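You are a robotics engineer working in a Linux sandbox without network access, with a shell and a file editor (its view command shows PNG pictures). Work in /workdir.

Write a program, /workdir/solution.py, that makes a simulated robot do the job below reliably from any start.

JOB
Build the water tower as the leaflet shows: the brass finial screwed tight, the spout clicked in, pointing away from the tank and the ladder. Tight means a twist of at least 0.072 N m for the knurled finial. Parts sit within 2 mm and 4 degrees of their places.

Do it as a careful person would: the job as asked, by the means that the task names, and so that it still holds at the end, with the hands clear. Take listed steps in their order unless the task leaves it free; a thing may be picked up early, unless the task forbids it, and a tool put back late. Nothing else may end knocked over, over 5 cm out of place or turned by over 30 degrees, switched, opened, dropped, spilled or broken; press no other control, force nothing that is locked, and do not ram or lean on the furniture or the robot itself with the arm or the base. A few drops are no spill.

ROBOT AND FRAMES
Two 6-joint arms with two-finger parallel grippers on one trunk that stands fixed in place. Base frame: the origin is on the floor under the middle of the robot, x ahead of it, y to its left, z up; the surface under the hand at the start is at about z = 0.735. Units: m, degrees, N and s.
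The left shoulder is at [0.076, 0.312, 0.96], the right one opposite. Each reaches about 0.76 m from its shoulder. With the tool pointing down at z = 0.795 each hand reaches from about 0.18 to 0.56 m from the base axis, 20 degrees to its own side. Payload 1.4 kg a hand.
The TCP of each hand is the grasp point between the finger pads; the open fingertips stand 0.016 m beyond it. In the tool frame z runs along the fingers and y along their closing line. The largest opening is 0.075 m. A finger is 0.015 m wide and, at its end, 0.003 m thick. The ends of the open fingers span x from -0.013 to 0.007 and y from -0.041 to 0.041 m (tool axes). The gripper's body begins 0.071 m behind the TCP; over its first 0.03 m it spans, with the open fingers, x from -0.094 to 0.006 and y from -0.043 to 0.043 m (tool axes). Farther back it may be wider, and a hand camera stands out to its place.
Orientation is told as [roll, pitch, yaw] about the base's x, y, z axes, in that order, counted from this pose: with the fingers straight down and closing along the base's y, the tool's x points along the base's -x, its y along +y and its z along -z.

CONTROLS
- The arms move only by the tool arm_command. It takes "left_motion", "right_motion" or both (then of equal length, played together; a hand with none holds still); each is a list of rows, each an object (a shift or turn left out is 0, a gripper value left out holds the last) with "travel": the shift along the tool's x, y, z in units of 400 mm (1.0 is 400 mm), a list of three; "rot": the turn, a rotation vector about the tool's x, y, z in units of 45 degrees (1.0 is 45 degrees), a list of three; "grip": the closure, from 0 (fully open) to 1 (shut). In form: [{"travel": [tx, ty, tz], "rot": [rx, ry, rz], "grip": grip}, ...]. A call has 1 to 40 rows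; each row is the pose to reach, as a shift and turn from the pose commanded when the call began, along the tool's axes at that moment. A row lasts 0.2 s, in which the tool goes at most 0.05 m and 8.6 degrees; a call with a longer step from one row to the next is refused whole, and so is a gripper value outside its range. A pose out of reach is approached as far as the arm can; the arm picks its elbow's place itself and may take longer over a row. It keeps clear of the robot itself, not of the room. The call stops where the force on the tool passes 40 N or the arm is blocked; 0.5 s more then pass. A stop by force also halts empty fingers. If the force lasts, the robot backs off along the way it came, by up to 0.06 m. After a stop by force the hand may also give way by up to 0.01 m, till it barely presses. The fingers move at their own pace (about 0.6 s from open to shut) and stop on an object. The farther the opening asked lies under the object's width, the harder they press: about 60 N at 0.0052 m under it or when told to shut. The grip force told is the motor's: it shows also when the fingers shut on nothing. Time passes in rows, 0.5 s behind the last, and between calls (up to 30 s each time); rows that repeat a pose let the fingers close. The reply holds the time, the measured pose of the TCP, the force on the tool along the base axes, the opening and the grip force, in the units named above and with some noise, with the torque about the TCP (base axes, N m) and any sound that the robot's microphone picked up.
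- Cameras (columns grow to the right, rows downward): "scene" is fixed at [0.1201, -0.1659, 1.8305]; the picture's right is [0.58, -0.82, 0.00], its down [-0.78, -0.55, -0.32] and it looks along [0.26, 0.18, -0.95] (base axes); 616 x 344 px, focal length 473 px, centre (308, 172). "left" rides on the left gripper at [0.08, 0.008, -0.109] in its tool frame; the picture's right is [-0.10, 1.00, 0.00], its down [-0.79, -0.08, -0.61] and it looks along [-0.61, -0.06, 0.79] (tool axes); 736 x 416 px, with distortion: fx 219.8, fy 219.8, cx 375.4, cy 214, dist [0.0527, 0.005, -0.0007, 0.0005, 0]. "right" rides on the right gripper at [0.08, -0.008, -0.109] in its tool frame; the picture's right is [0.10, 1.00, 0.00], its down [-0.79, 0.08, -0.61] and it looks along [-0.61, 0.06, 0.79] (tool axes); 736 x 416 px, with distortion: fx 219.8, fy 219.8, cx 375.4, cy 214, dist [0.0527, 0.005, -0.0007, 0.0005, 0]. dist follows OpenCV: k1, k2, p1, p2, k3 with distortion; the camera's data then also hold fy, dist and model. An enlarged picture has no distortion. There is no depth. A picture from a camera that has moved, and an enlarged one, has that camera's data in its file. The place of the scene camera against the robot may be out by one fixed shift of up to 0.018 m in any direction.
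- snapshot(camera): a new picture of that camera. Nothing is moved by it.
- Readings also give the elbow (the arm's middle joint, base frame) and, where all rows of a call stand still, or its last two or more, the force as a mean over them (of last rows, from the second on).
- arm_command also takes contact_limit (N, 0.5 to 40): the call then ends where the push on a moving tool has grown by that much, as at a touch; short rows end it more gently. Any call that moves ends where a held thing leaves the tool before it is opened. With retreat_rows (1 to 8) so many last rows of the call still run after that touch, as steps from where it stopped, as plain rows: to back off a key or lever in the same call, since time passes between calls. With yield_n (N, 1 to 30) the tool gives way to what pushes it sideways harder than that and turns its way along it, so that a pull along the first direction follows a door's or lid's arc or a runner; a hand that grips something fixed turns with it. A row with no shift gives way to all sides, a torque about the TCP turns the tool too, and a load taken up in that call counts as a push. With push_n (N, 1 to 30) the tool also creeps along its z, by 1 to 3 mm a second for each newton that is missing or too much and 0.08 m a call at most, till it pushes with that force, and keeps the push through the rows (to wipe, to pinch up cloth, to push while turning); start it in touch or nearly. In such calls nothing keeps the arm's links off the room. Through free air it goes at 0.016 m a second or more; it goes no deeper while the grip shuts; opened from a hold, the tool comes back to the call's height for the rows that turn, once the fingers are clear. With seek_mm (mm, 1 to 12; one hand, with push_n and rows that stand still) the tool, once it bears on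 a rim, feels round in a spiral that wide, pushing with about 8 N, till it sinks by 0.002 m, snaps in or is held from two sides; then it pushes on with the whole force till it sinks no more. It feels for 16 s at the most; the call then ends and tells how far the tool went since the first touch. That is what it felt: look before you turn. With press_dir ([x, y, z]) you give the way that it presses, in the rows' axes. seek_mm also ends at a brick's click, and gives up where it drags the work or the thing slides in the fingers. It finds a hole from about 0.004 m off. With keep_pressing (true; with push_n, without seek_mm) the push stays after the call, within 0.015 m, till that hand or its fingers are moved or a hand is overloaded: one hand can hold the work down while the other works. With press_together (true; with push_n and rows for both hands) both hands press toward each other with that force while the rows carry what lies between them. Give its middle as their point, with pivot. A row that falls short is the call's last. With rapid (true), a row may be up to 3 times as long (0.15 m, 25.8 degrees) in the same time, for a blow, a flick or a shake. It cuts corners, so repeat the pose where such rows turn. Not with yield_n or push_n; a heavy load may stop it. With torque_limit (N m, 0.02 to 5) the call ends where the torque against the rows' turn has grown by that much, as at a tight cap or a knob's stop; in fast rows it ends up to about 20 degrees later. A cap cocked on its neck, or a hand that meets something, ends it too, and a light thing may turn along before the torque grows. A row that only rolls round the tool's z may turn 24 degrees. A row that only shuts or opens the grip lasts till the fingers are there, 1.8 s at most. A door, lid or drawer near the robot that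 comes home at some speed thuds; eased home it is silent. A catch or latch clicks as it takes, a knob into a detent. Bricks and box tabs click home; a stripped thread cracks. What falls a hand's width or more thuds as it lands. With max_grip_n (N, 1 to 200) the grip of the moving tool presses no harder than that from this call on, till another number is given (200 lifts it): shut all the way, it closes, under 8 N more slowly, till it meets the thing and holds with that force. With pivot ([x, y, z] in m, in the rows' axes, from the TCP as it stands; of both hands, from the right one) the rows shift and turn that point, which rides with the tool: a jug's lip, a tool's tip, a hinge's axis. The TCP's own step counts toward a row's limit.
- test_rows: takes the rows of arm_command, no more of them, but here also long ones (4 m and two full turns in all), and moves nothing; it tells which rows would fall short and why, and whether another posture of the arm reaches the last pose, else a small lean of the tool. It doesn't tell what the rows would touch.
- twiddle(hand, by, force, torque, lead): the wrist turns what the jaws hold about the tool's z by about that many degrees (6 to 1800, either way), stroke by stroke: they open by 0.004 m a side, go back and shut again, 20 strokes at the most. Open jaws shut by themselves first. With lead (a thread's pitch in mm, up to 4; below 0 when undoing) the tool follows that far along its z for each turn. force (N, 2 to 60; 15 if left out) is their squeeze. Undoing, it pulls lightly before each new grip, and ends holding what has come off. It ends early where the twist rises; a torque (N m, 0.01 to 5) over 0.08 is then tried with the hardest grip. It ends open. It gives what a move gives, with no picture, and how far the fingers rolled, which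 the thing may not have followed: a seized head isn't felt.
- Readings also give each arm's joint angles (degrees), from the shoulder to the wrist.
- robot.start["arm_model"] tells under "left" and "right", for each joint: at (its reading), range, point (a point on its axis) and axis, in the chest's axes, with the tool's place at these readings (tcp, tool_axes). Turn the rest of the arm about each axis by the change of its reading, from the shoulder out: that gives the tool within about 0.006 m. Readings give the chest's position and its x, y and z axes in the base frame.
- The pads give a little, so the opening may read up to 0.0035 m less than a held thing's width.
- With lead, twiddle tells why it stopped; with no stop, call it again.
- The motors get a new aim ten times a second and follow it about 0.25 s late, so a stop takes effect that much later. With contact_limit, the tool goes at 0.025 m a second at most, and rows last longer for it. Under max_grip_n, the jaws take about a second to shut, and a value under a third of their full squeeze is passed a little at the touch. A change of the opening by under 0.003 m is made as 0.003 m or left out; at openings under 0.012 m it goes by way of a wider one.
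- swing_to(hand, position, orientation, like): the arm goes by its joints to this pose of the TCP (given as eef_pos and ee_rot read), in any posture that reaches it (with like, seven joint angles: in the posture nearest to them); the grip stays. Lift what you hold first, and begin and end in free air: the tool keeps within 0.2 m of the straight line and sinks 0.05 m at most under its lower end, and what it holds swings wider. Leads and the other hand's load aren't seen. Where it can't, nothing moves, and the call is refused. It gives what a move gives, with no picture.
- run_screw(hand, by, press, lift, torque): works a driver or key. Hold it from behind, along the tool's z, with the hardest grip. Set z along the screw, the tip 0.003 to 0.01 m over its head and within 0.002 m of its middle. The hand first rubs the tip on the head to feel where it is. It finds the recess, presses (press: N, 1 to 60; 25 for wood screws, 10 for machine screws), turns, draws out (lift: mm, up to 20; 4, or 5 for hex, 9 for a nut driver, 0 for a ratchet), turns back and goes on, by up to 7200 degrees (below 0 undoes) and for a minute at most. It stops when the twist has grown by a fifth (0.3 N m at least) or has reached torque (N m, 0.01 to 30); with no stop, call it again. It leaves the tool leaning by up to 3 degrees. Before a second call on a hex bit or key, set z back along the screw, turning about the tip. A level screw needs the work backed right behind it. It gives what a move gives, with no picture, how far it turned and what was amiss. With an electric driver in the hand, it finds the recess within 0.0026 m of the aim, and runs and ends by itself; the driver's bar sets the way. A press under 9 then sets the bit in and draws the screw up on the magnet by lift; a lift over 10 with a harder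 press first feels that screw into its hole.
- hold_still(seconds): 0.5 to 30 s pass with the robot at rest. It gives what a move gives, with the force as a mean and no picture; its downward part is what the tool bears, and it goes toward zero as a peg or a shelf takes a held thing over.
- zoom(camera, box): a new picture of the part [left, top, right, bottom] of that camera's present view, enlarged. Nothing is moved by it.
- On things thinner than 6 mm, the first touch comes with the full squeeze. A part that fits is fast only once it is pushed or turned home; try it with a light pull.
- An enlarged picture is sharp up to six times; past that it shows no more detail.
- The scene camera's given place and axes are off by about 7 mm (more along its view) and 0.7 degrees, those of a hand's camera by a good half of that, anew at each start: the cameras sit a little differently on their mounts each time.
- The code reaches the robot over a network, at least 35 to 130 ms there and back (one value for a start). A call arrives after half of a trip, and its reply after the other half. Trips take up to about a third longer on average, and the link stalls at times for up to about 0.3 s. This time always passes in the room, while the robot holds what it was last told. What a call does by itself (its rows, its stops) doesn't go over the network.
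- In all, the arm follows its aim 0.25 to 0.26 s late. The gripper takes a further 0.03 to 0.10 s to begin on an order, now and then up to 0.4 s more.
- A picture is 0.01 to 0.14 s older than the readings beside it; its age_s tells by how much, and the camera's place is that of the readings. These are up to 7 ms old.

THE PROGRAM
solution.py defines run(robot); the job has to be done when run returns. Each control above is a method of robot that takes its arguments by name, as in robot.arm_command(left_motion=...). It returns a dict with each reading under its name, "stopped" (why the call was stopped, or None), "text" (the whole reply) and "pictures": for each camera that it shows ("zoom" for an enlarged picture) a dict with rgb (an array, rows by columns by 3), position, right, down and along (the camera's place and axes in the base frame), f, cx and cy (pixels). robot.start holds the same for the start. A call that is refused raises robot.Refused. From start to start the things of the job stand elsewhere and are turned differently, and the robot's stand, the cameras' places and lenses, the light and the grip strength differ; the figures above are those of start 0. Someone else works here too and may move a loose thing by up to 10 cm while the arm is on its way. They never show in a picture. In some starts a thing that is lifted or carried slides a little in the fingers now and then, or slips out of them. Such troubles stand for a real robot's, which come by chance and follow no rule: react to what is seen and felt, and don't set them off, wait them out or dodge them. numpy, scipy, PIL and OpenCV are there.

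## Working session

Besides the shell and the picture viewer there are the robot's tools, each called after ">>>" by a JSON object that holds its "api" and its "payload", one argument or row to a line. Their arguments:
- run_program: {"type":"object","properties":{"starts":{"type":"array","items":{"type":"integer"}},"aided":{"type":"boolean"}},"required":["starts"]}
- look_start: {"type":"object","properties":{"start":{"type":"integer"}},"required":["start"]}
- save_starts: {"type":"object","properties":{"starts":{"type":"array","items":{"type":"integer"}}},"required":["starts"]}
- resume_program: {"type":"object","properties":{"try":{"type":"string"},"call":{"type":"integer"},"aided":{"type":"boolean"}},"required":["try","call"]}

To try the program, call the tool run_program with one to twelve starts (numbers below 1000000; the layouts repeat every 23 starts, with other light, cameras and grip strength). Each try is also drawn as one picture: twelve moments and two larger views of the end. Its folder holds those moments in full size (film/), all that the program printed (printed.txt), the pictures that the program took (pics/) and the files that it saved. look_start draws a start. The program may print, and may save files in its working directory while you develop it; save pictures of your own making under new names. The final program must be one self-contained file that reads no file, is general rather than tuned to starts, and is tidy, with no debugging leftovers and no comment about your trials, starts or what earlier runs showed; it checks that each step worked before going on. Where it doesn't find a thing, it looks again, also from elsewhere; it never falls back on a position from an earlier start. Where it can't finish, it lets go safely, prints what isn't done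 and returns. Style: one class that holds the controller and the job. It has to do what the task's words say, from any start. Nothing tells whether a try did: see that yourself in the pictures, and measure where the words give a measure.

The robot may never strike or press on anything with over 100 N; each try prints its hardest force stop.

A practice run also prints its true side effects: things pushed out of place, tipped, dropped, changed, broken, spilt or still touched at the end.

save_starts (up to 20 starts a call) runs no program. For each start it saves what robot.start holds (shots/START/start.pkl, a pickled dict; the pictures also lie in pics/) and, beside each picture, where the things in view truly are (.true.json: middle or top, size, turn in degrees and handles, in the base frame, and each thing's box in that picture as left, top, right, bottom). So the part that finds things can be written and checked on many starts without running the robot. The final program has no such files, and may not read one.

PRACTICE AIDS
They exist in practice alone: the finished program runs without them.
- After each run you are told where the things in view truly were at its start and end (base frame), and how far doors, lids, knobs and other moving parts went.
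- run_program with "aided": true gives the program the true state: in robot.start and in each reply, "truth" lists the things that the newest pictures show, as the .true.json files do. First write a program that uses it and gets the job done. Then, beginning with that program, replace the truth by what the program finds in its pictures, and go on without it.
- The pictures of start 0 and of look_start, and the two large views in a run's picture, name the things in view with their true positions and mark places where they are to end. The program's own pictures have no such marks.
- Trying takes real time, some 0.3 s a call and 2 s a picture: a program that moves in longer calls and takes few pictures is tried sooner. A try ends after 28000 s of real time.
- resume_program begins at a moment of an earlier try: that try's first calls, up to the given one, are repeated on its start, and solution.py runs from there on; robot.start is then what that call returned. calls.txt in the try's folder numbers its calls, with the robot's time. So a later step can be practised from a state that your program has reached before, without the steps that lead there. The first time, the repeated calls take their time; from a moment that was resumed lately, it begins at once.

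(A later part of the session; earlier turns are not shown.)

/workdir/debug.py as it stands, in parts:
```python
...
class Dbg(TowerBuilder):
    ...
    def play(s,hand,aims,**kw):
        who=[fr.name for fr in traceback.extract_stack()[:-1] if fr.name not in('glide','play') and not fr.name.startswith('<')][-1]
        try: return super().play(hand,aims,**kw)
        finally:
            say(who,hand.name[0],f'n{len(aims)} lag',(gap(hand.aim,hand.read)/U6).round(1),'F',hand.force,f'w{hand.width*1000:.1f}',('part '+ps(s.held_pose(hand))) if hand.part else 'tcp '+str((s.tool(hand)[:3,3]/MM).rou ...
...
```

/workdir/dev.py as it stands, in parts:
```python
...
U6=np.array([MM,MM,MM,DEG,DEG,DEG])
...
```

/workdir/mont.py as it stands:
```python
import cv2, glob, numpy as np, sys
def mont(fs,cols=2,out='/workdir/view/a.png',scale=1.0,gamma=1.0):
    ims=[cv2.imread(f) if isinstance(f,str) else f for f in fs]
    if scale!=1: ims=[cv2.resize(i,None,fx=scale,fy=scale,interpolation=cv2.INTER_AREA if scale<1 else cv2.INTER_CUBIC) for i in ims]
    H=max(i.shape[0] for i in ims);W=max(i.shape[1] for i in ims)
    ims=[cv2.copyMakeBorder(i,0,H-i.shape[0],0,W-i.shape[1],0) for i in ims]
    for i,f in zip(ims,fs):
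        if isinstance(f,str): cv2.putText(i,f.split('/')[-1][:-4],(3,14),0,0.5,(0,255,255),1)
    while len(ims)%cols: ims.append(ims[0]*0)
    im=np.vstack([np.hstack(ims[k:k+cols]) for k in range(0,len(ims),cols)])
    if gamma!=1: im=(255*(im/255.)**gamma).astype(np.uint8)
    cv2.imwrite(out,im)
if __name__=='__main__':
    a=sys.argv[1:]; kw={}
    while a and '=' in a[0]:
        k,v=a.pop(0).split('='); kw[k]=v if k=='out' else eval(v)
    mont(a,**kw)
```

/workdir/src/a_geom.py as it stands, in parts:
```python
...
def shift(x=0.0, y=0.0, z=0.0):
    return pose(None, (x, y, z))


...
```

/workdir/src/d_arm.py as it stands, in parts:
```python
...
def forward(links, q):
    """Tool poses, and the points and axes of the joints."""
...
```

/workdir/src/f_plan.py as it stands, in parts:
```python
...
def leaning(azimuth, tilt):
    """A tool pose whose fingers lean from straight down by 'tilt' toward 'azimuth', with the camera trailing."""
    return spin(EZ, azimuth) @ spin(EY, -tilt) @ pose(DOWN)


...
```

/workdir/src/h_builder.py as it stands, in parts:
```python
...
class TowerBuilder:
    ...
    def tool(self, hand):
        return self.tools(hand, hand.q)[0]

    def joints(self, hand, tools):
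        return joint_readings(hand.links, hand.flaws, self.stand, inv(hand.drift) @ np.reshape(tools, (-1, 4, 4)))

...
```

```bash
cd /workdir && sed -n 281,529p src/h_builder.py; cat debug.py dev.py offline.py solution.py
```

```text
        near = next((p.last_seen for p in parts if p.last_seen is not None), None)
        vantages = VANTAGES if near is None else sorted(VANTAGES, key=lambda v: np.linalg.norm(np.multiply(v[1], MM) - near[:2]))
        for name, point, turn, tilt in vantages:
            missing = [part for part in parts if part.pose is None]
            if not missing:
                break
            hand = self.hands[name]
            self.face(hand, np.r_[point, 0] * MM, turn, tilt, 0.28, 0.13)
            (view, eye), = self.look(hand)
            for part in sorted(missing, key=lambda p: -len(p.kind.skin)):
                self.identify(hand, part, view, eye)

    def survey(self):
        """Calibrates each camera and arm against the board, then finds the loose parts."""
        for hand in self.hands.values():
            self.set_jaws(hand, WIDEST)
        for hand in self.hands.values():
            side, mounted = (1 if hand.name == "left" else -1), False
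            for point, turn, tilt in (((-20, 60), 0, 15), ((0, 30), -45, 25), ((0, 110), 45, 10), ((0, 0), 15, 40)):
                self.face(hand, np.array([point[0], side * point[1], 0]) * MM, side * turn, tilt, 0.33, 0.215)
                mounted = mounted or self.fit_mount(hand)
                self.look(hand, BASE.corners[:8])
            if not mounted or len(hand.sightings) < 3 or hand.tint is None:
                raise RuntimeError(f"the {hand.name} camera does not find the board")
        self.search(self.parts)

    # ------------------------------------------------------------ planning grasps

    def stations(self, part, relays):
        """Where the part may be taken from or put: its seat first, then its present place, then free places."""
        def station(frame, rise, cost=0.0, mouths=()):
            return SimpleNamespace(pose=frame, rise=rise, cost=cost, mouths=mouths, seat=False)
        seat = station(self.seat_of(part), part.mouths[0] - part.seat[2, 3] + 9 * MM, 0.0, part.mouths)
        seat.seat = True
        out = [seat, station(part.pose, 16 * MM)]
        if not relays:
            return out
        points = self.obstacles(None, part)[0]
        for rest in part.kind.rests:
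            upright = rest[2, 2] > 0.9
            if upright and part.kind.name == "spout":
                out += [station(shift(*np.multiply(SPOUT_HOLDER, MM)) @ spin(EZ, yaw), 16 * MM, 0.0, [6 * MM])
                        for yaw in (0, 90, 180, 270)]
            elif upright or part.pose[2, 2] < 0.7 or part.kind.name == "spout":
                yaws = range(0, 360 // part.kind.symmetry, 15) if upright else range(0, 360, 30)
                out += [station(frame, 16 * MM, 0.012 / free) for frame, free in free_places(points, part.kind, rest, yaws)]
        return out

    def seat_of(self, part):
        if part.kind.name == "spout":
            deck = self.named("deck")
            return deck.pose @ inv(deck.seat) @ part.seat
        return self.base @ part.seat

    def named(self, name):
        return next(part for part in self.parts if part.kind.name == name)

    def station_cost(self, hand, part, station, tool, width, obstacles, slack):
        """The cost of working at a station with this tool pose, by how close hand and joints come to their limits."""
        raised = shift(z=station.rise) @ tool
        free = [tool, backed_off(tool, 15 * MM), backed_off(tool, HOVER)]
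        loaded = between(tool, raised, 22 * MM) + [backed_off(raised, standoff(station))]
        q = self.joints(hand, free + loaded)
        room = joint_room(hand.links, q).min()
        if room < 1 + 3 * slack:
            return np.inf
        points, walls = obstacles
        around = np.vstack([points, carry(station.pose, part.kind.skin)]), walls
        least, clear = (0.2 + slack) * MM, 1.0
        for gap_ in itertools.chain(self.clearances(hand, hand_solid(opening_for(width)), q[:3], around),
                                    self.clearances(hand, hand_solid(width), q[3:], obstacles)):
            clear = min(clear, gap_)
            if clear < least:
                return np.inf
        return 1.5 * np.exp(-room / 8) + 2 * np.exp(-clear / (1.5 * MM))

    def plan(self, part, relays=False):
        """The next place to take the part from or put it, on the cheapest chain of grasps that ends in its seat."""
        part_kind, hands = part.kind, list(self.hands.values())
        holder = next((hand for hand in hands if hand.part is part), None)
        tools, widths, costs = part_kind.grasps, part_kind.widths, part_kind.costs
        if holder:
            tools, widths, costs = np.vstack([tools, [inv(holder.hold)]]), np.r_[widths, holder.span], np.r_[costs, 0]
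        stations, obstacles = self.stations(part, relays), self.obstacles(None, part)
        nodes = grasp_nodes(stations, part_kind.twins, tools, widths)
        count = len(nodes.grasp)
        place, grasp, frames = (np.concatenate([column] * 2) for column in (nodes.place, nodes.grasp, nodes.tools))
        mode = grasp + len(tools) * (np.arange(2 * count) >= count)
        room = np.concatenate([joint_room(hand.links, self.joints(hand, nodes.tools)) for hand in hands])
        cost = np.tile(nodes.cost, 2) + 1.5 * np.exp(-room / 8)
        held = len(tools) * (1 + hands.index(holder)) - 1 if holder else -1
        keep = (room > 1) & ~((place == 1) & bool(holder)) & ((grasp < len(part_kind.grasps)) | (mode == held))
        place, grasp, mode, frames, cost = (column[keep] for column in (place, grasp, mode, frames, cost))
        checked = np.zeros(len(cost), bool)
        while True:
            chain_, total = cheapest_chain(place, mode, cost, np.tile(costs, 2) + REGRASP_COST, len(stations), held)
            if not relays and total > 2 * REGRASP_COST + 1:
                return self.plan(part, relays=True)
            if not chain_:
                raise RuntimeError(f"no way to grasp the {part_kind.name}")
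            if checked[chain_].all():
                n = chain_[0]
                return hands[mode[n] // len(tools)], stations[place[n]], frames[n], widths[grasp[n]]
            for n in chain_:
                if not checked[n]:
                    checked[n] = True
                    cost[n] += self.station_cost(hands[mode[n] // len(tools)], part, stations[place[n]], frames[n],
                                                 widths[grasp[n]], obstacles, 0.0 if mode[n] == held else 1.0)

    # ------------------------------------------------------------ taking and putting

    def around(self, part, frame, *more):
        """Points that a close picture of the part at this pose should take in."""
        corners = carry(frame, part.kind.box.corners)
        return np.vstack([corners + 8 * MM * sign * axis for sign in (-1, 1) for axis in np.eye(3)] + list(more))

    def find_again(self, hand, part):
        """Finds a part that is not where it was expected, first from where the hand is."""
        part.last_seen, part.pose = part.pose[:3, 3], None
        (view, eye), = self.look(hand)
        self.identify(hand, part, view, eye)
        self.search([part])
        if part.pose is None:
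            raise RuntimeError(f"the {part.kind.name} is not to be seen")

    def pick(self, hand, part, tool, width):
        """Takes the part; gives up, to plan anew, if it proves to be elsewhere."""
        grasp, planned = inv(part.pose) @ tool, part.pose
        self.park(self.other(hand))
        self.set_jaws(hand, opening_for(width))
        self.go(hand, backed_off(tool, HOVER))
        views = self.look(hand, self.around(part, part.pose))
        if not self.refit(hand, part, views, spread((2.5, 2.5, 0.6), (0.7, 0.7, 4))):
            return self.find_again(hand, part)
        part.pose = least_spun(part.kind, part.pose, planned)
        moved_by = gap(planned, part.pose)
        if np.linalg.norm(moved_by[:3]) > 4 * MM or np.linalg.norm(moved_by[3:]) > 5 * DEG:
            return
        tool = part.pose @ grasp
        self.glide(hand, [backed_off(tool, 15 * MM)])
        self.glide(hand, [tool], 4 * MM)
        views = self.look(hand, self.around(part, part.pose), wide=False)
        if not self.refit(hand, part, views, spread((1, 1, 0.5), (0.5, 0.5, 1.5))):
            self.glide(hand, [backed_off(tool, HOVER)])
            return self.find_again(hand, part)
        self.trim(hand, least_spun(part.kind, part.pose, planned) @ grasp, 0.9 * MM)
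        tool = self.tool(hand)
        self.set_jaws(hand, 0.0)
        if not width - 4.5 * MM < hand.width < width + 2 * MM:
            self.set_jaws(hand, opening_for(width))
            self.glide(hand, [backed_off(tool, HOVER)])
            return self.find_again(hand, part)
        hand.part, hand.hold, hand.span = part, inv(tool) @ part.pose, width
        hand.hold[1, 3] -= carry(hand.hold, carry(grasp, [0, 0, 0]))[1]
        self.glide(hand, [shift(z=16 * MM) @ tool], 4 * MM)
        self.check_hold(hand, self.look(hand, self.around(part, self.tool(hand) @ hand.hold), wide=False))
        self.glide(hand, [backed_off(shift(z=16 * MM) @ tool, 35 * MM)])

    def trim(self, hand, tool, within):
        """Corrects the aim until the tool itself, which trails it, is at this pose."""
        for _ in range(3):
            error = gap(self.tool(hand), tool)
            if np.linalg.norm(error[:3]) < within and np.linalg.norm(error[3:]) < 0.7 * DEG:
                break
            self.glide(hand, [nudge(self.aimed(hand), 0.85 * error)], 3 * MM)

    def check_hold(self, hand, views):
        """Measures how the part sits in the fingers."""
        part, tool = hand.part, self.tool(hand)
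        blockers = self.blockers(hand, part) + [(BASE, self.base, 0.0)]
        for cov in (spread((0.7, 0.4, 0.7), (0.7, 1.5, 0.7)), spread((5, 0.7, 5), (2, 12, 2))):
            found = fit(views[-1:], [(part.kind.body, tool @ hand.hold)], tool[:3, 3], turn_cov(cov, tool[:3, :3]),
                        blockers, limit=320)
            if found.share > 0.6:
                hand.hold = inv(tool) @ found.motion @ tool @ hand.hold
                return
        raise RuntimeError(f"the {part.kind.name} is not seen in the fingers")

    def held_pose(self, hand):
        return self.tool(hand) @ hand.hold

    def steer(self, hand, target, within, wide=False):
        """Brings the held part to the target pose by sight."""
        part = hand.part
        for _ in range(3):
            self.check_hold(hand, self.look(hand, self.around(part, self.held_pose(hand), target[:3, 3] - 15 * MM * EZ), wide))
            target, wide = least_spun(part.kind, target, self.held_pose(hand)), False
            error = gap(self.held_pose(hand), target)
            self.trim(hand, target @ inv(hand.hold), within)
            if np.linalg.norm(error[:3]) < 2 * MM and np.linalg.norm(error[3:]) < 1.5 * DEG:
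                break
        return target

    def enter(self, hand, seat, mouth):
        """Lowers the held part's foot through the mouth of its seat, feeling round if it meets the rim."""
        for _ in range(3):
            rim = shift(z=mouth - seat[2, 3]) @ seat
            rim = shift(z=-2.5 * MM) @ self.steer(hand, shift(z=2.5 * MM) @ rim, 0.5 * MM)
            pressed = shift(z=-4 * MM) @ rim @ inv(hand.hold)
            for radius in (0, 1.2, 2, 2.8):
                turns = np.linspace(0, 2 * np.pi, 9 if radius else 0)
                circle = [shift(radius * MM * np.cos(t), radius * MM * np.sin(t)) @ pressed for t in turns]
                self.glide(hand, circle + [pressed], 1.5 * MM)
                if self.held_pose(hand)[2, 3] < mouth - 2.2 * MM:
                    return
            self.glide(hand, [shift(z=7 * MM) @ pressed], 3 * MM)
        raise RuntimeError(f"the {hand.part.kind.name} does not go in")

    def put(self, hand, part, station, tool):
        """Carries the held part to the station, sets it down and lets go."""
        target = tool @ hand.hold
        raised = shift(z=station.rise) @ tool
        self.go(hand, backed_off(raised, standoff(station)))
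        self.check_hold(hand, self.look(hand, self.around(part, self.held_pose(hand), target[:3, 3] + station.rise * EZ)))
        target = least_spun(part.kind, target, self.held_pose(hand))
        self.glide(hand, [shift(z=station.rise) @ target @ inv(hand.hold)])
        for mouth in station.mouths:
            self.glide(hand, [shift(z=mouth + 4 * MM - target[2, 3]) @ target @ inv(hand.hold)], 5 * MM)
            self.enter(hand, target, mouth)
        if not len(station.mouths):
            self.glide(hand, [shift(z=3 * MM) @ target @ inv(hand.hold)], 5 * MM)
            target = shift(z=-2 * MM) @ self.steer(hand, shift(z=2 * MM) @ target, 1 * MM)
        self.glide(hand, [shift(z=2 * MM) @ target @ inv(hand.hold)], 5 * MM)
        self.glide(hand, [shift(z=-1.5 * MM) @ target @ inv(hand.hold)], 1.5 * MM)
        self.release(hand, target)
        views = self.look(hand, self.around(part, part.pose))
        if not self.refit(hand, part, views, spread((1.5, 1.5, 2), (2, 2, 3))):
            return self.find_again(hand, part)
        error = gap(least_spun(part.kind, part.pose, target), target)
        part.fitted = station.seat and np.linalg.norm(error[:3]) < 1.5 * MM and np.linalg.norm(error[3:]) < 3 * DEG

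    def release(self, hand, frame):
        hand.part.pose, tool = frame, self.tool(hand)
        self.set_jaws(hand, opening_for(hand.span))
        hand.part = None
        self.glide(hand, [backed_off(tool, 15 * MM)], 5 * MM)
        self.glide(hand, [backed_off(tool, HOVER)])

    def install(self, part):
        """Takes the part to its seat, by way of other places where one grasp will not do."""
        for _ in range(12):
            if part.fitted:
                return
            hand, station, tool, width = self.plan(part)
            if hand.part:
                self.put(hand, part, station, tool)
            else:
                self.pick(hand, part, tool, width)
        raise RuntimeError(f"the {part.kind.name} could not be fitted")
from dev import *
import dev, traceback
from offline import desc, true_pose
LOG=[]
class Tap:
    "records the robot's calls"
    def __init__(s,robot): s.r=robot; s.start=robot.start; s.Refused=robot.Refused; s.n=0; s.last=robot.start; s.pics=0
    def __getattr__(s,name):
        def call(**kw):
            r=getattr(s.r,name)(**kw); s.n+=1
            if name in('snapshot','zoom'): s.pics+=1
            else: s.last=r
            if r.get('truth'): s.truth=r['truth']
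            for l in r['text'].split('\n'):
                if any(w in l.lower() for w in('sound','click','thud','crack','hear')): print('   SOUND',s.n,l[:200])
            return r
        return call
_fit=dev.fit
CUR=SimpleNamespace(b=None,k=0,f=None)
def say(*a):
    CUR.f.write(f'[{CUR.b.robot.n}] '+' '.join(str(x) for x in a)+'\n'); CUR.f.flush()
def tapfit(views,things,centre,cov,blockers=(),**kw):
    f=_fit(views,things,centre,cov,blockers,**kw)
    if CUR.b is not None:
        who=[fr.name for fr in traceback.extract_stack()[:-1] if fr.name!='fit_part' and not fr.name.startswith('<')][-1]
        say('  fit',who,f'{f.share:.2f}/{f.count}',(f.step/U6).round(1),'sd',(np.sqrt(np.diag(f.cov))/U6).round(1))
        if who!='look' or f.share<0.5:
            v,e=views[-1]
            im=draw(v,e,[(b,f.motion@p) for b,p in things],blockers)
            cv2.putText(im,f'{CUR.b.robot.n} {who} {f.share:.2f}',(3,14),0,0.5,(0,255,255),1)
            CUR.k+=1; cv2.imwrite(f'fits/{CUR.b.robot.n:04d}_{CUR.k:03d}_{who}.jpg',im,[1,88])
    return f
dev.fit=tapfit
def ps(T): return f"({T[0,3]*1000:.1f},{T[1,3]*1000:.1f},{T[2,3]*1000:.1f};r{(rotvec(T[:3,:3])/DEG).round(1)})"
class Dbg(TowerBuilder):
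    def __init__(s,robot):
        os.makedirs('fits',exist_ok=True); os.makedirs('states',exist_ok=True); CUR.f=open('log.txt','w')
        if 'arm_model' in robot.start and robot.start['clock']==0 or not os.path.exists('/workdir/resume.pkl'):
            super().__init__(Tap(robot))
        else:
            s.__dict__.update(pickle.load(open('/workdir/resume.pkl','rb'))); s.robot=Tap(robot); s.robot.n=s.calls
            for p in s.parts: p.kind=KINDS[p.kind]
        CUR.b=s
    def save(s,tag):
        d={k:v for k,v in s.__dict__.items() if k!='robot'}; d['calls']=s.robot.n
        for p in s.parts: p.kind=p.kind.name
        pickle.dump(d,open(f'states/{s.robot.n:04d}_{tag}.pkl','wb'))
        for p in s.parts: p.kind=KINDS[p.kind]
    def play(s,hand,aims,**kw):
        who=[fr.name for fr in traceback.extract_stack()[:-1] if fr.name not in('glide','play') and not fr.name.startswith('<')][-1]
        try: return super().play(hand,aims,**kw)
        finally:
            say(who,hand.name[0],f'n{len(aims)} lag',(gap(hand.aim,hand.read)/U6).round(1),'F',hand.force,f'w{hand.width*1000:.1f}',('part '+ps(s.held_pose(hand))) if hand.part else 'tcp '+str((s.tool(hand)[:3,3]/MM).round(1)))
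    def plan(s,part,relays=False):
        if not relays: s.save('plan_'+part.kind.name)
        t=time.time(); r=super().plan(part,relays)
        if not relays: say('PLAN',part.kind.name,r[0].name,'put' if r[0].part else 'take',desc(r[2]),ps(r[1].pose),f'w{r[3]*1000:.0f} {time.time()-t:.1f}s')
        return r
    def report(s,tag):
        print(tag,'calls',s.robot.n,'pics',s.robot.pics,'clock',s.robot.last['clock'],'O',(-s.stand[:3,3]).round(3))
        for p in s.parts: print('  ',p.kind.name,p.fitted,None if p.pose is None else ps(p.pose))
import glob, pickle, sys, os, time, json
for _f in sorted(glob.glob('/workdir/src/*.py')): exec(compile(open(_f).read(),_f,'exec'),globals())
from mont import mont
np.set_printoptions(precision=3,suppress=True,linewidth=170)
def draw(view,eye,things,blockers=(),scale=1,col=(0,255,0),im=None,crop=None,gamma=0.75):
    if im is None:
        im=(255*(np.clip(view.image[...,::-1],0,255)/255)**gamma).astype(np.uint8)
        im=cv2.resize(im,None,fx=scale,fy=scale,interpolation=cv2.INTER_CUBIC)
    e=outline(view,eye,things,blockers,limit=1500,spacing=5/scale)
    for u in e.pixels:
        c=(u+0.5)*scale-0.5
        if scale>1: cv2.circle(im,(int(round(c[0]*16)),int(round(c[1]*16))),12,col,-1,cv2.LINE_AA,4)
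        else: im[int(round(c[1])),int(round(c[0]))]=col
    if crop is not None and len(e.pixels):
        lo=np.maximum((e.pixels.min(0)-crop)*scale,0).astype(int); hi=((e.pixels.max(0)+crop)*scale).astype(int)
        im=im[lo[1]:hi[1],lo[0]:hi[0]]
    return im
def fitcam(views,eye,things,cov,blockers=(),**kw):
    f=fit([(v,eye) for v in views],things,eye[:3,3],cov,blockers,**kw)
    return inv(f.motion)@eye,f
def ortho(view,eye,frame,xr,yr,res,grid=10,gamma=0.7):
    "rectified picture of plane z=0 of frame; mm"
    xs=np.arange(xr[0],xr[1],res);ys=np.arange(yr[0],yr[1],res)
    X,Y=np.meshgrid(xs,ys); P=np.stack([X,Y,0*X],-1)*MM
    im=sample(view.image,project(view,carry(inv(eye)@frame,P)))
    im=(255*(np.clip(im[...,::-1],0,255)/255)**gamma).astype(np.uint8).copy()
    o=im.copy()
    for g in range(int(np.ceil(xr[0]/grid))*grid,int(xr[1]),grid):
        c=int(round((g-xr[0])/res)); cv2.line(o,(c,0),(c,len(ys)),(255,255,255),1); cv2.putText(im,str(g),(c+1,10),0,0.33,(0,0,255),1)
    for g in range(int(np.ceil(yr[0]/grid))*grid,int(yr[1]),grid):
        c=int(round((g-yr[0])/res)); cv2.line(o,(0,c),(len(xs),c),(255,255,255),1); cv2.putText(im,str(g),(1,c-1),0,0.33,(0,0,255),1)
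    return cv2.addWeighted(im,0.72,o,0.28,0)
from scipy.spatial import cKDTree
def bundle(build,par,free,views,eyes,covs=None,iters=5,blockers=None,verbose=True,share=None):
    """build(par)->things. views: list of lists of pictures sharing an eye. Fits params and the eyes."""
    par=dict(par); eyes=[e.copy() for e in eyes]; eyes0=[e.copy() for e in eyes]
    for it in range(iters):
        TH=build(par); ALT=[build({**par,k:par[k]+0.05}) for k in free]
        n=len(free); N=n+6*len(eyes); H=np.eye(N)*1e-6; g=np.zeros(N); H[:n,:n]+=np.eye(n)*0.5; ss=[]
        for j,(vs,eye) in enumerate(zip(views,eyes)):
            bl=blockers(j,eye) if blockers else ()
            for v in vs:
                th,alt=(TH[v.key],[a[v.key] for a in ALT]) if isinstance(TH,dict) else (TH,ALT)
                e=outline(v,eye,th,bl,limit=900,spacing=2)
                if len(e.points)<5: continue
                w,s=edge_candidates(v,e,8)
                wd=max(0.8,3*0.6**it)
                lk=s*np.exp(-0.5*(w/wd)**2); k=lk.argmax(1); r=w[np.arange(len(k)),k]; wt=lk.max(1)
                Jm=np.zeros((len(r),N)); Jm[:,n+6*j:n+6*j+6]=-edge_rates(v,eye,e,eye[:3,3])
                P0=np.vstack([carry(f,b.points) for b,f in th]); idx=cKDTree(P0).query(e.points)[1]
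                for a,t2 in enumerate(alt):
                    P1=np.vstack([carry(f,b.points) for b,f in t2])
                    if len(P1)==len(P0): Q=P1[idx]
                    else:
                        T0=np.vstack([b.tangents@f[:3,:3].T for b,f in th])[idx]; T1=np.vstack([b.tangents@f[:3,:3].T for b,f in t2])
                        i2=cKDTree(np.c_[P1,np.abs(T1)*0.005]).query(np.c_[e.points,np.abs(T0)*0.005])[1]; Q=P1[i2]
                        d=Q-e.points; Q=Q-T0*(d*T0).sum(1)[:,None]
                    Jm[:,a]=((project(v,carry(inv(eye),Q))-e.pixels)*e.normals).sum(1)/0.05
                H+=Jm.T@(Jm*wt[:,None]); g+=Jm.T@(wt*r); ss.append((round(float((wt>0.25).mean()),2),round(float(np.sqrt((wt*r*r).sum()/wt.sum())),2)))
            c=spread(8,3) if covs is None else covs[j]
            sl=slice(n+6*j,n+6*j+6); K=np.linalg.inv(c); H[sl,sl]+=K; g[sl]+=K@gap(eye,eyes0[j])
        d=np.linalg.solve(H,g); C=np.linalg.inv(H)
        for a,k in enumerate(free): par[k]+=d[a]
        eyes=[nudge(e,d[n+6*j:n+6*j+6]) for j,e in enumerate(eyes)]
    if verbose:
        print(' '.join(f'{k}={par[k]:.2f}({np.sqrt(C[a,a]):.2f})' for a,k in enumerate(free))); print(ss)
    return par,eyes
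U6=np.array([MM,MM,MM,DEG,DEG,DEG])
NAMES={'boarded pipe shaft':'shaft','timber leg':'leg','plank deck':'deck','stave tank':'tank','conical roof':'roof','ladder':'ladder','knurled finial':'finial','filler spout':'spout'}
def truth_of(i):
    t={}
    for c in ('scene','left','right'):
        for th in json.load(open(f'/workdir/shots/{i}/pics/000_{c}.true.json'))['things']:
            if th['name'] in NAMES: t[(NAMES[th['name']],tuple(th['centre']))]=th
    lad=[c for (n,c) in t if n=='ladder'][0]
    O=np.array([lad[0]+0.055,lad[1]-0.3,0.744])
    return O,[(n,np.array(c)-O,th['yaw'],th['tilt']) for (n,c),th in t.items()]
from dev import *
def true_pose(n,c,yaw,tilt):
    P=shift(*c)@spin(EZ,yaw)
    if n=='spout': return P@shift(0.0155,0.022)@pose(np.c_[EZ,-EX,-EY])
    if n=='finial': return settled(KINDS[n],P@shift(0,0.0125)@pose(np.c_[EX,EZ,-EY]))
    z=-0.009 if c[2]<0.025 and n=='shaft' else 0
    return shift(c[0],c[1],z)@spin(EZ,yaw+(90 if n=='deck' else 0))
def make(i):
    s=pickle.load(open(f'shots/{i}/start.pkl','rb')); O,T=truth_of(i)
    b=TowerBuilder(SimpleNamespace(start=s)); b.stand=shift(*-O)
    for n,c,y,t in T:
        if n not in('leg','ladder'): b.named(n).pose=true_pose(n,c,y,t)
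    for h in b.hands.values():
        side=1 if h.name=='left' else -1
        h.q=backward(h.links,(shift(0.25,side*0.47,1.0)@leaning(side*40,15))[None])[0]
    return b
def desc(T):
    az=heading(np.cross(T[:3,1],EZ)); a=np.array([np.cos(az*DEG),np.sin(az*DEG),0])
    return f"az{az:.0f}/t{np.arctan2(T[:3,2]@a,-T[2,2])/DEG:.0f}"+(f"/l{np.arcsin(T[2,1])/DEG:.0f}" if abs(T[2,1])>0.05 else '')
def simulate(b,only=None):
    out=[]
    for p in b.parts:
        t=time.time(); s=''
        if only is None or p.kind.name in only:
          try:
            for k in range(5):
                h,st,T,w=b.plan(p); h.part=p; h.hold=inv(T)@p.pose; h.span=w
                h2,st,T2,w=b.plan(p); h.part=None; p.pose=T2@h.hold
                s+=f" {h.name[0]}:{desc(T)}>{desc(T2)}"+(f" w{w*1000:.0f}" if p.kind.name in('ladder','spout') else '')+(f" h{inv(h.hold)[2,3]*1000:.0f}" if st.seat else f"@{st.pose[0,3]*1000:.0f},{st.pose[1,3]*1000:.0f}")
                if st.seat: break
          except RuntimeError as e: s+=' FAIL '+str(e)
          out.append(f"{p.kind.name}{s} ({time.time()-t:.0f}s)")
        for h in b.hands.values(): h.part=None
        p.pose=b.seat_of(p) if p.kind.name!='leg' or p.pose[2,3]<0.004 else p.pose; p.fitted=True
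    return out
if __name__=='__main__':
    for i in eval(sys.argv[1]):
        b=make(i); print(i,-b.stand[:2,3],' | '.join(simulate(b,sys.argv[2:] or None)),flush=True)
import sys; sys.path.insert(0,'/workdir')
from debug import *
def run(robot):
    b=Dbg(robot); rng=np.random.default_rng(0); out=[]; t0=time.time()
    for name,az,tl in(('left',0,50),('right',60,30)):
        h=b.hands[name]
        b.go(h,shift(-0.03,0.06 if name=='left' else -0.1,0.21)@leaning(az,tl))
        qc=backward(h.links,h.aim[None])[0]; q0=qc.copy()
        for k in range(70):
            mode=0 if k<40 else 1 if k<55 else 2
            qn=q0+rng.normal(0,1,6)*np.array([.25,.25,.3,.5,.5,.5])*DEG*(1 if k%4 else 3)
            if mode==0: qs=[qn]*(1+2*(k%2))
            elif mode==1: qs=[qn+a*np.array([.3,.3,.4,.6,.6,.6])*DEG for a in(1,-.8,.6,-.4,.2,0,0)]
            else: qs=[qn+a*np.array([.3,.3,.4,.6,.6,.6])*DEG for a in(2,2,1.3,.7,.3,0,0)]
            before=h.q.copy()
            r=b.play(h,forward(h.links,np.array(qs))[0])
            out.append((name,mode,len(qs),before,qn,h.q.copy(),np.array(r[name+'_joint angles'])[JOINTS]*DEG,h.force,gap(h.aim,h.read)))
    pickle.dump(out,open('stick.pkl','wb')); print(r['text']); print(time.time()-t0)
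```

View /workdir/start0/pics/000_scene.png

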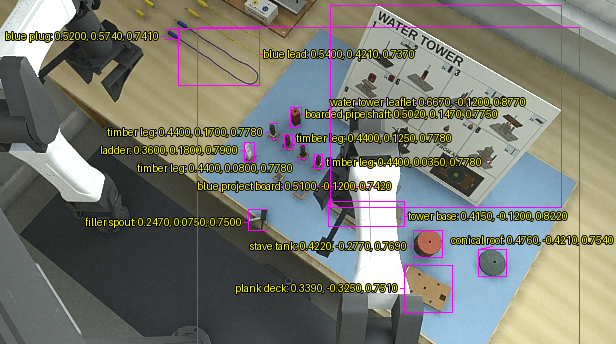

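```bash
cd /workdir && cat > t16.py <<'E'
from dev import *
for s in (0,3):
    D=pickle.load(open(f'runs/008_start{s}/stick.pkl','rb'))
    for name in('left','right'):
        R=[d for d in D if d[0]==name]
        print(s,name)
        for mode in(0,1,2):
            r=[d for d in R if d[1]==mode]
            lag=np.array([(d[5]-d[4])/DEG for d in r]); want=np.array([(d[4]-d[3])/DEG for d in r]); got=np.array([(d[5]-d[3])/DEG for d in r])
            cart=np.array([d[8]/U6 for d in r])
            print(' mode',mode,'lag mean',lag.mean(0).round(2),'sd',lag.std(0).round(2),'cart mean',cart.mean(0).round(1),'sd',cart.std(0).round(2))
        if s==0:
            r=[d for d in R if d[1]==0]
            for j in range(6):
                w=np.array([(d[4][j]-d[3][j])/DEG for d in r]); g=np.array([(d[5][j]-d[3][j])/DEG for d in r]); o=np.argsort(w)
                print('  j',j,' '.join(f'{a:.2f}>{b:.2f}' for a,b in zip(w[o],g[o])))
E
python3 t16.py; ls -la --time-style=full-iso runs/008_start0 runs/008_start3 | head -40
```

```text
0 left
 mode 0 lag mean [ 0.02 -0.    0.14 -0.21  0.1   0.04] sd [0.08 0.2  0.3  0.32 0.26 0.3 ] cart mean [ 0.1 -0.1 -0.4 -0.1 -0.1  0.1] sd [0.76 0.91 1.25 0.3  0.22 0.25]
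 mode 1 lag mean [ 0.03  0.09  0.14 -0.22  0.21  0.11] sd [0.07 0.11 0.21 0.17 0.13 0.11] cart mean [ 0.3  0.  -1.   0.  -0.1  0.2] sd [0.34 0.57 0.67 0.12 0.1  0.1 ]
 mode 2 lag mean [ 0.02  0.28 -0.14  0.12  0.43  0.39] sd [0.06 0.18 0.3  0.27 0.1  0.12] cart mean [ 0.7  0.3 -1.1  0.1 -0.2  0.5] sd [0.28 0.63 0.65 0.13 0.12 0.06]
  j 0 -1.80>-1.74 -1.14>-0.96 -0.96>-0.85 -0.94>-0.85 -0.85>-0.82 -0.82>-0.69 -0.72>-0.56 -0.61>-0.56 -0.50>-0.48 -0.38>-0.31 -0.38>-0.29 -0.33>-0.31 -0.28>-0.22 -0.18>-0.21 -0.17>-0.15 -0.16>-0.17 -0.14>-0.16 -0.14>-0.01 -0.03>-0.00 -0.02>0.02 0.07>0.04 0.08>0.21 0.11>0.09 0.15>0.20 0.16>0.24 0.16>0.07 0.19>0.18 0.33>0.26 0.36>0.40 0.40>0.39 0.45>0.36 0.45>0.32 0.49>0.36 0.66>0.49 0.67>0.64 0.72>0.74 0.74>0.77 0.80>0.69 1.11>1.23 1.35>1.40
  j 1 -0.81>-0.83 -0.80>-0.72 -0.61>-0.29 -0.55>-0.31 -0.53>-0.50 -0.44>-0.34 -0.38>-0.20 -0.35>0.01 -0.31>-0.00 -0.30>-0.20 -0.29>-0.16 -0.22>0.07 -0.21>-0.01 -0.19>-0.00 -0.17>-0.21 -0.15>0.09 -0.08>-0.06 -0.07>-0.16 -0.07>0.11 -0.04>-0.07 -0.02>-0.09 0.01>-0.08 0.03>-0.10 0.08>-0.04 0.09>-0.06 0.10>0.24 0.11>0.25 0.17>0.12 0.18>0.03 0.27>0.23 0.37>0.20 0.42>0.28 0.45>0.00 0.51>0.04 0.52>0.45 0.53>0.26 0.56>0.23 0.61>0.31 0.65>0.58 0.78>0.67
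  j 2 -2.28>-1.91 -1.51>-1.13 -1.33>-1.05 -1.30>-1.16 -1.10>-0.67 -0.85>-0.79 -0.72>-0.74 -0.59>0.24 -0.58>-1.11 -0.54>-0.64 -0.52>-0.09 -0.46>-0.26 -0.42>-0.36 -0.41>0.35 -0.35>-0.40 -0.29>-0.61 -0.27>-0.26 -0.24>-0.12 -0.23>-0.71 -0.21>-0.03 -0.19>0.07 -0.17>-0.20 -0.11>0.47 -0.11>0.08 -0.03>0.44 0.11>0.24 0.15>0.64 0.21>0.31 0.25>0.28 0.48>0.88 0.57>0.49 0.62>0.47 0.62>0.37 0.70>0.83 0.71>0.78 0.82>0.76 0.94>1.15 1.04>1.33 1.08>1.33 1.16>0.74
  j 3 -3.77>-3.99 -2.48>-3.05 -2.21>-2.05 -2.03>-1.61 -2.02>-2.28 -1.89>-1.80 -1.19>-1.34 -0.71>-0.43 -0.69>-0.67 -0.67>-0.46 -0.58>-1.28 -0.22>0.01 -0.20>-0.30 -0.18>0.01 -0.16>-0.63 -0.14>-0.10 -0.09>-0.08 0.09>-0.17 0.16>-0.11 0.17>-0.10 0.23>0.08 0.25>0.66 0.33>0.09 0.40>-0.22 0.50>-0.18 0.64>0.61 0.68>0.39 0.69>0.16 0.96>0.73 1.09>0.08 1.21>0.83 1.23>1.21 1.32>1.18 1.40>1.09 1.47>1.18 1.47>1.04 1.72>1.21 2.07>1.31 2.66>2.37 5.32>5.17
  j 4 -2.34>-1.73 -2.08>-1.64 -1.74>-1.10 -1.46>-1.08 -1.11>-0.75 -1.01>-0.61 -0.84>-0.49 -0.71>-0.34 -0.69>-0.23 -0.67>-0.17 -0.56>-0.34 -0.51>-0.26 -0.42>-0.06 -0.36>-0.22 -0.32>-0.06 -0.26>0.01 -0.12>-0.09 -0.12>-0.03 -0.08>-0.04 0.07>-0.02 0.14>0.06 0.16>0.03 0.18>0.13 0.24>0.04 0.24>0.12 0.40>0.38 0.42>0.56 0.43>0.51 0.44>0.38 0.45>0.37 0.46>0.24 0.49>0.39 0.53>0.35 0.55>0.40 0.67>0.32 0.74>0.82 0.77>0.67 0.85>0.75 1.14>0.72 1.19>1.18
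  j 5 -3.19>-2.62 -2.16>-1.65 -1.98>-1.71 -1.72>-1.16 -1.40>-0.84 -0.95>-0.41 -0.93>-0.98 -0.93>-0.87 -0.78>-0.21 -0.76>-0.28 -0.41>-0.23 -0.36>0.03 -0.34>-0.42 -0.30>-0.35 -0.27>-0.06 -0.10>0.14 -0.09>0.01 -0.09>0.04 -0.00>-0.12 0.08>-0.11 0.09>0.27 0.10>-0.02 0.20>0.29 0.20>0.24 0.27>0.21 0.28>0.26 0.48>0.07 0.49>0.02 0.53>0.44 0.69>0.49 0.73>0.64 0.73>0.46 0.76>0.61 0.80>0.62 0.84>0.59 1.12>0.87 1.25>0.81 1.25>1.28 1.48>1.28 2.37>2.00
0 right
 mode 0 lag mean [ 0.12 -0.02  0.02 -0.11  0.01 -0.01] sd [0.15 0.17 0.23 0.22 0.27 0.32] cart mean [ 0.3  0.7  0.1 -0.  -0.1  0.1] sd [0.88 0.99 0.97 0.27 0.26 0.28]
 mode 1 lag mean [ 0.15 -0.09  0.04 -0.07 -0.01  0.  ] sd [0.1  0.1  0.17 0.13 0.12 0.17] cart mean [-0.1  0.9  0.4  0.  -0.1  0.1] sd [0.49 0.39 0.34 0.08 0.12 0.13]
 mode 2 lag mean [0.11 0.03 0.07 0.12 0.27 0.18] sd [0.15 0.12 0.13 0.14 0.16 0.14] cart mean [-0.9 -0.2 -0.8 -0.2  0.3 -0.1] sd [0.4  0.61 0.41 0.13 0.12 0.07]
  j 0 -1.64>-1.49 -1.60>-1.47 -1.08>-0.59 -1.00>-0.93 -0.75>-0.52 -0.72>-0.44 -0.68>-0.28 -0.62>-0.35 -0.56>-0.64 -0.46>-0.43 -0.36>-0.35 -0.36>-0.17 -0.35>-0.07 -0.30>0.04 -0.29>-0.06 -0.28>-0.15 -0.22>-0.23 -0.07>-0.02 -0.06>0.16 -0.01>0.03 0.01>0.09 0.02>0.28 0.04>-0.02 0.05>0.11 0.07>0.12 0.09>0.08 0.10>0.21 0.11>0.21 0.11>0.48 0.15>0.02 0.15>0.14 0.23>0.22 0.24>0.34 0.31>0.29 0.34>0.62 0.36>0.27 0.64>0.52 0.87>1.17 1.28>1.29 1.62>1.78
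  j 1 -1.22>-1.20 -0.90>-1.00 -0.78>-0.54 -0.69>-0.58 -0.68>-0.72 -0.61>-0.19 -0.61>-0.52 -0.45>-0.53 -0.43>-0.22 -0.37>-0.30 -0.30>-0.26 -0.25>0.01 -0.22>-0.20 -0.14>-0.07 -0.13>-0.29 -0.12>0.02 -0.12>-0.05 -0.12>0.02 -0.05>0.06 -0.02>-0.08 -0.01>0.07 0.00>0.03 0.04>0.01 0.04>-0.08 0.13>0.01 0.18>-0.01 0.19>0.15 0.27>0.12 0.29>0.01 0.34>0.32 0.41>0.36 0.42>0.35 0.52>0.72 0.62>0.36 0.64>0.58 0.66>0.22 0.68>0.48 0.96>0.88 1.16>0.98 1.29>1.04
  j 2 -2.39>-3.01 -1.52>-1.79 -1.43>-1.12 -1.40>-1.08 -0.99>-0.76 -0.85>-0.82 -0.66>-0.26 -0.66>-0.66 -0.64>-0.52 -0.59>-0.33 -0.56>-0.42 -0.55>-0.45 -0.53>-0.63 -0.47>-0.51 -0.39>-0.19 -0.36>-0.31 -0.31>-0.44 -0.29>0.03 -0.28>0.03 -0.20>-0.22 -0.09>-0.04 0.05>0.22 0.06>0.26 0.13>0.18 0.16>-0.12 0.23>0.25 0.31>-0.09 0.41>0.66 0.50>0.20 0.63>0.45 0.71>0.82 0.73>0.75 0.87>0.43 0.93>0.94 1.13>1.04 1.18>1.26 1.34>1.17 1.45>1.62 1.51>1.46 2.75>2.60
  j 3 -2.71>-2.63 -1.53>-0.92 -1.01>-0.94 -0.98>-0.93 -0.96>-1.12 -0.81>-0.70 -0.64>-0.60 -0.59>-0.74 -0.45>-0.48 -0.24>0.02 -0.23>-0.15 -0.20>-0.18 -0.18>0.06 -0.17>-0.19 -0.12>-0.21 -0.10>-0.13 -0.09>-0.19 -0.04>-0.23 0.05>-0.30 0.05>-0.27 0.06>-0.09 0.06>0.00 0.16>0.13 0.20>0.20 0.23>-0.04 0.26>0.14 0.27>0.07 0.31>0.40 0.32>0.30 0.32>-0.02 0.47>0.16 0.55>0.26 0.58>0.42 0.81>0.50 1.10>0.78 1.16>0.83 1.21>1.03 1.34>1.00 1.88>1.17 2.97>2.65
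  j 4 -3.54>-3.03 -2.25>-1.97 -2.12>-1.60 -1.57>-1.43 -1.56>-1.37 -1.05>-0.66 -0.90>-0.75 -0.85>-0.55 -0.82>-0.62 -0.74>-0.41 -0.72>-0.57 -0.70>-0.53 -0.64>-0.20 -0.53>-0.36 -0.52>-0.09 -0.47>-0.26 -0.33>-0.04 -0.10>-0.14 -0.02>0.00 0.05>-0.08 0.05>0.00 0.10>-0.05 0.13>0.10 0.14>-0.09 0.27>0.17 0.34>0.15 0.48>0.43 0.48>0.34 0.53>0.30 0.69>0.49 0.74>0.56 0.78>0.29 0.86>0.53 0.86>0.48 0.99>0.54 1.46>1.43 1.57>1.15 1.61>1.34 2.96>2.89 3.57>3.29
  j 5 -1.98>-1.98 -1.96>-1.61 -1.68>-1.19 -1.35>-1.34 -1.31>-0.67 -1.19>-0.69 -1.03>-1.02 -0.99>-0.66 -0.99>-0.69 -0.98>-0.73 -0.94>-0.67 -0.94>-0.92 -0.77>-0.36 -0.74>-0.66 -0.48>-0.29 -0.46>-0.03 -0.33>0.08 -0.33>-0.04 -0.19>-0.01 -0.16>-0.12 0.02>-0.04 0.17>0.04 0.24>0.09 0.38>0.29 0.38>0.14 0.49>0.30 0.53>0.24 0.60>0.05 0.66>0.30 0.71>0.50 0.82>0.71 0.99>0.82 1.02>0.65 1.13>0.71 1.25>0.71 1.34>1.11 1.66>1.13 1.89>1.36 1.91>1.77 2.90>2.53
3 left
 mode 0 lag mean [-0.01  0.12 -0.19  0.07  0.08 -0.02] sd [0.14 0.2  0.26 0.32 0.23 0.25] cart mean [ 0.6 -0.   0.2  0.1 -0.   0.1] sd [1.27 1.1  1.64 0.32 0.26 0.22]
 mode 1 lag mean [-0.02  0.08 -0.   -0.03  0.14  0.07] sd [0.1  0.12 0.33 0.28 0.18 0.12] cart mean [ 0.3  0.4 -0.4  0.1 -0.   0.2] sd [0.63 0.84 1.34 0.14 0.13 0.13]
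 mode 2 lag mean [ 0.04  0.24 -0.06  0.2   0.35  0.31] sd [0.09 0.16 0.3  0.26 0.17 0.1 ] cart mean [-0.1  0.7 -1.7  0.2  0.1  0.4] sd [0.58 0.87 0.8  0.17 0.16 0.11]
3 right
 mode 0 lag mean [-0.06  0.   -0.09  0.12  0.02 -0.15] sd [0.1  0.2  0.3  0.25 0.26 0.27] cart mean [ 0.2 -0.6  0.3 -0.1 -0.   0.1] sd [1.01 1.12 1.29 0.26 0.26 0.25]
 mode 1 lag mean [-0.03  0.12 -0.06 -0.03  0.06 -0.1 ] sd [0.08 0.17 0.21 0.16 0.09 0.13] cart mean [ 0.6 -0.3 -0.6 -0.1 -0.   0. ] sd [0.67 0.45 0.69 0.07 0.15 0.12]
 mode 2 lag mean [-0.02  0.24 -0.21  0.28  0.32  0.14] sd [0.14 0.13 0.22 0.2  0.17 0.15] cart mean [ 0.1 -1.  -1.1 -0.3  0.2 -0.3] sd [0.57 0.9  0.7  0.13 0.13 0.08]
runs/008_start0:
total 1464
drwxr-xr-x 6 agent agent    4096 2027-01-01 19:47:06.443469412 +0000 .
drwxr-xr-x 9 agent agent    4096 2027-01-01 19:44:15.343461232 +0000 ..
-rw-r--r-- 1 agent agent    3280 1970-01-01 00:00:00.000000000 +0000 calls.txt
drwxr-xr-x 2 agent agent    4096 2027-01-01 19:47:06.387469409 +0000 film
-rw-r--r-- 1 agent agent 1379851 1970-01-01 00:00:00.000000000 +0000 film.png
drwxr-xr-x 2 agent agent    4096 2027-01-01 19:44:16.179461272 +0000 fits
-rw-r--r-- 1 agent agent   14371 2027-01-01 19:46:58.383469027 +0000 log.txt
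drwxr-xr-x 2 agent agent    4096 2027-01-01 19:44:15.292478078 +0000 pics
-rw-r--r-- 1 agent agent     791 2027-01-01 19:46:58.391469027 +0000 printed.txt
-rw-r--r-- 1 agent agent    1075 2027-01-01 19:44:14.960371314 +0000 solution.py
drwxr-xr-x 2 agent agent    4096 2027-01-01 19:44:16.179461272 +0000 states
-rw-r--r-- 1 agent agent   63760 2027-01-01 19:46:58.387469027 +0000 stick.pkl

runs/008_start3:
total 1468
drwxr-xr-x 6 agent agent    4096 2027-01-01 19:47:00.903469147 +0000 .
drwxr-xr-x 9 agent agent    4096 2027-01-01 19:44:15.343461232 +0000 ..
-rw-r--r-- 1 agent agent    3275 1970-01-01 00:00:00.000000000 +0000 calls.txt
drwxr-xr-x 2 agent agent    4096 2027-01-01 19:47:00.747469140 +0000 film
-rw-r--r-- 1 agent agent 1380539 1970-01-01 00:00:00.000000000 +0000 film.png
drwxr-xr-x 2 agent agent    4096 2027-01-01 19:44:16.347461280 +0000 fits
-rw-r--r-- 1 agent agent   14344 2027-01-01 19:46:52.599468750 +0000 log.txt
drwxr-xr-x 2 agent agent    4096 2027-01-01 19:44:15.658021583 +0000 pics
-rw-r--r-- 1 agent agent     789 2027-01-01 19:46:52.607468751 +0000 printed.txt
-rw-r--r-- 1 agent agent    1075 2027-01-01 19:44:15.354660841 +0000 solution.py
drwxr-xr-x 2 agent agent    4096 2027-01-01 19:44:16.347461280 +0000 states
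-rw-r--r-- 1 agent agent   63760 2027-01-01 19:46:52.603468750 +0000 stick.pkl
```

```bash
cd /workdir && cat > solution.py <<'E'
import sys; sys.path.insert(0,'/workdir')
from debug import *
def run(robot):
    b=Dbg(robot); rng=np.random.default_rng(0); out=[]; t0=time.time()
    for name,az,tl in(('left',0,45),('right',90,30)):
        h=b.hands[name]
        T0=shift(-0.03,0.06 if name=='left' else -0.1,0.21)@leaning(az,tl)
        b.go(h,T0)
        for mode in range(5):
          for k in range(9):
            T=shift(*rng.normal(0,0.8*MM,2))@T0
            q=b.joints(h,T)[0]; up=(b.joints(h,shift(z=1*MM)@T)[0]-q)
            side=np.array([.3,0,0,0,.7,.7])*DEG
            if mode==0: qs=[q+up*a for a in(2,4,2.7,1.3,0)]
            elif mode==1: qs=[q+up*a for a in(2,4,4,3.3,2.6,2,1.5,1,.6,.3,0)]
            elif mode==2: qs=[q+(up*4+side)*a for a in(.5,1,1,.8,.65,.5,.35,.2,.1,0)]
            elif mode==3: qs=[q+(up*8+side)*a for a in(.5,1,1,.8,.65,.5,.35,.2,.1,0)]
            else: qs=[q+np.array([.3,.4,-.5,.7,.7,.7])*DEG*a for a in(1.3,1.3,-1.1,-1.1,.9,.9,-.7,-.7,.5,.5,-.3,-.3,0)]
            b.play(h,forward(h.links,np.array(qs))[0]); e1=gap(T,b.tool(h))/U6; l1=(h.q-q)/DEG
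            b.play(h,forward(h.links,np.array([q-up*a for a in(.7,1.4,2.1,3)]))[0]); e2=gap(shift(z=-3*MM)@T,b.tool(h))/U6
            out.append((name,mode,e1,e2,l1))
    for name in('left','right'):
        for mode in range(5):
            e1,e2,l=(np.array([o[i] for o in out if o[:2]==(name,mode)]) for i in(2,3,4))
            print(name,mode,'mean',e1.mean(0)[:3].round(1),'sd',e1.std(0)[:3].round(2),'then',(e2-e1).mean(0)[:3].round(2),'sd',(e2-e1).std(0)[:3].round(2),'jsd',l.std(0).round(2))
E
ls runs/007_start0/fits | head -100 | tr '\n' ' '
```

```text
0006_001_fit_mount.jpg 0021_002_fit_mount.jpg 0036_003_identify.jpg 0036_004_identify.jpg 0036_005_identify.jpg 0036_006_identify.jpg 0036_007_identify.jpg 0037_008_identify.jpg 0037_009_identify.jpg 0037_010_identify.jpg 0037_011_identify.jpg 0037_012_identify.jpg 0038_013_identify.jpg 0042_014_identify.jpg 0042_015_identify.jpg 0042_016_identify.jpg 0042_017_identify.jpg 0042_018_identify.jpg 0044_019_identify.jpg 0044_020_identify.jpg 0044_021_identify.jpg 0044_022_identify.jpg 0044_023_identify.jpg 0045_024_identify.jpg 0045_025_identify.jpg 0045_026_identify.jpg 0045_027_identify.jpg 0056_028_identify.jpg 0056_029_identify.jpg 0056_030_identify.jpg 0056_031_identify.jpg 0056_032_identify.jpg 0059_033_identify.jpg 0059_034_identify.jpg 0059_035_identify.jpg 0059_036_identify.jpg 0059_037_identify.jpg 0065_038_identify.jpg 0065_039_identify.jpg 0065_040_identify.jpg 0065_041_identify.jpg 0065_042_identify.jpg 0070_043_identify.jpg 0070_044_identify.jpg 0070_045_identify.jpg 0070_046_identify.jpg 0070_047_identify.jpg 0075_048_identify.jpg 0075_049_identify.jpg 0075_050_identify.jpg 0075_051_identify.jpg 0075_052_identify.jpg 0079_053_identify.jpg 0079_054_identify.jpg 0079_055_identify.jpg 0079_056_identify.jpg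 0079_057_identify.jpg 0084_058_refit.jpg 0087_059_refit.jpg 0093_060_check_hold.jpg 0097_061_check_hold.jpg 0100_062_check_hold.jpg 0104_063_check_hold.jpg 0113_064_check_hold.jpg 0122_065_check_hold.jpg 0126_066_look.jpg 0126_067_check_hold.jpg 0130_068_look.jpg 0130_069_check_hold.jpg 0139_070_check_hold.jpg 0143_071_check_hold.jpg 
```

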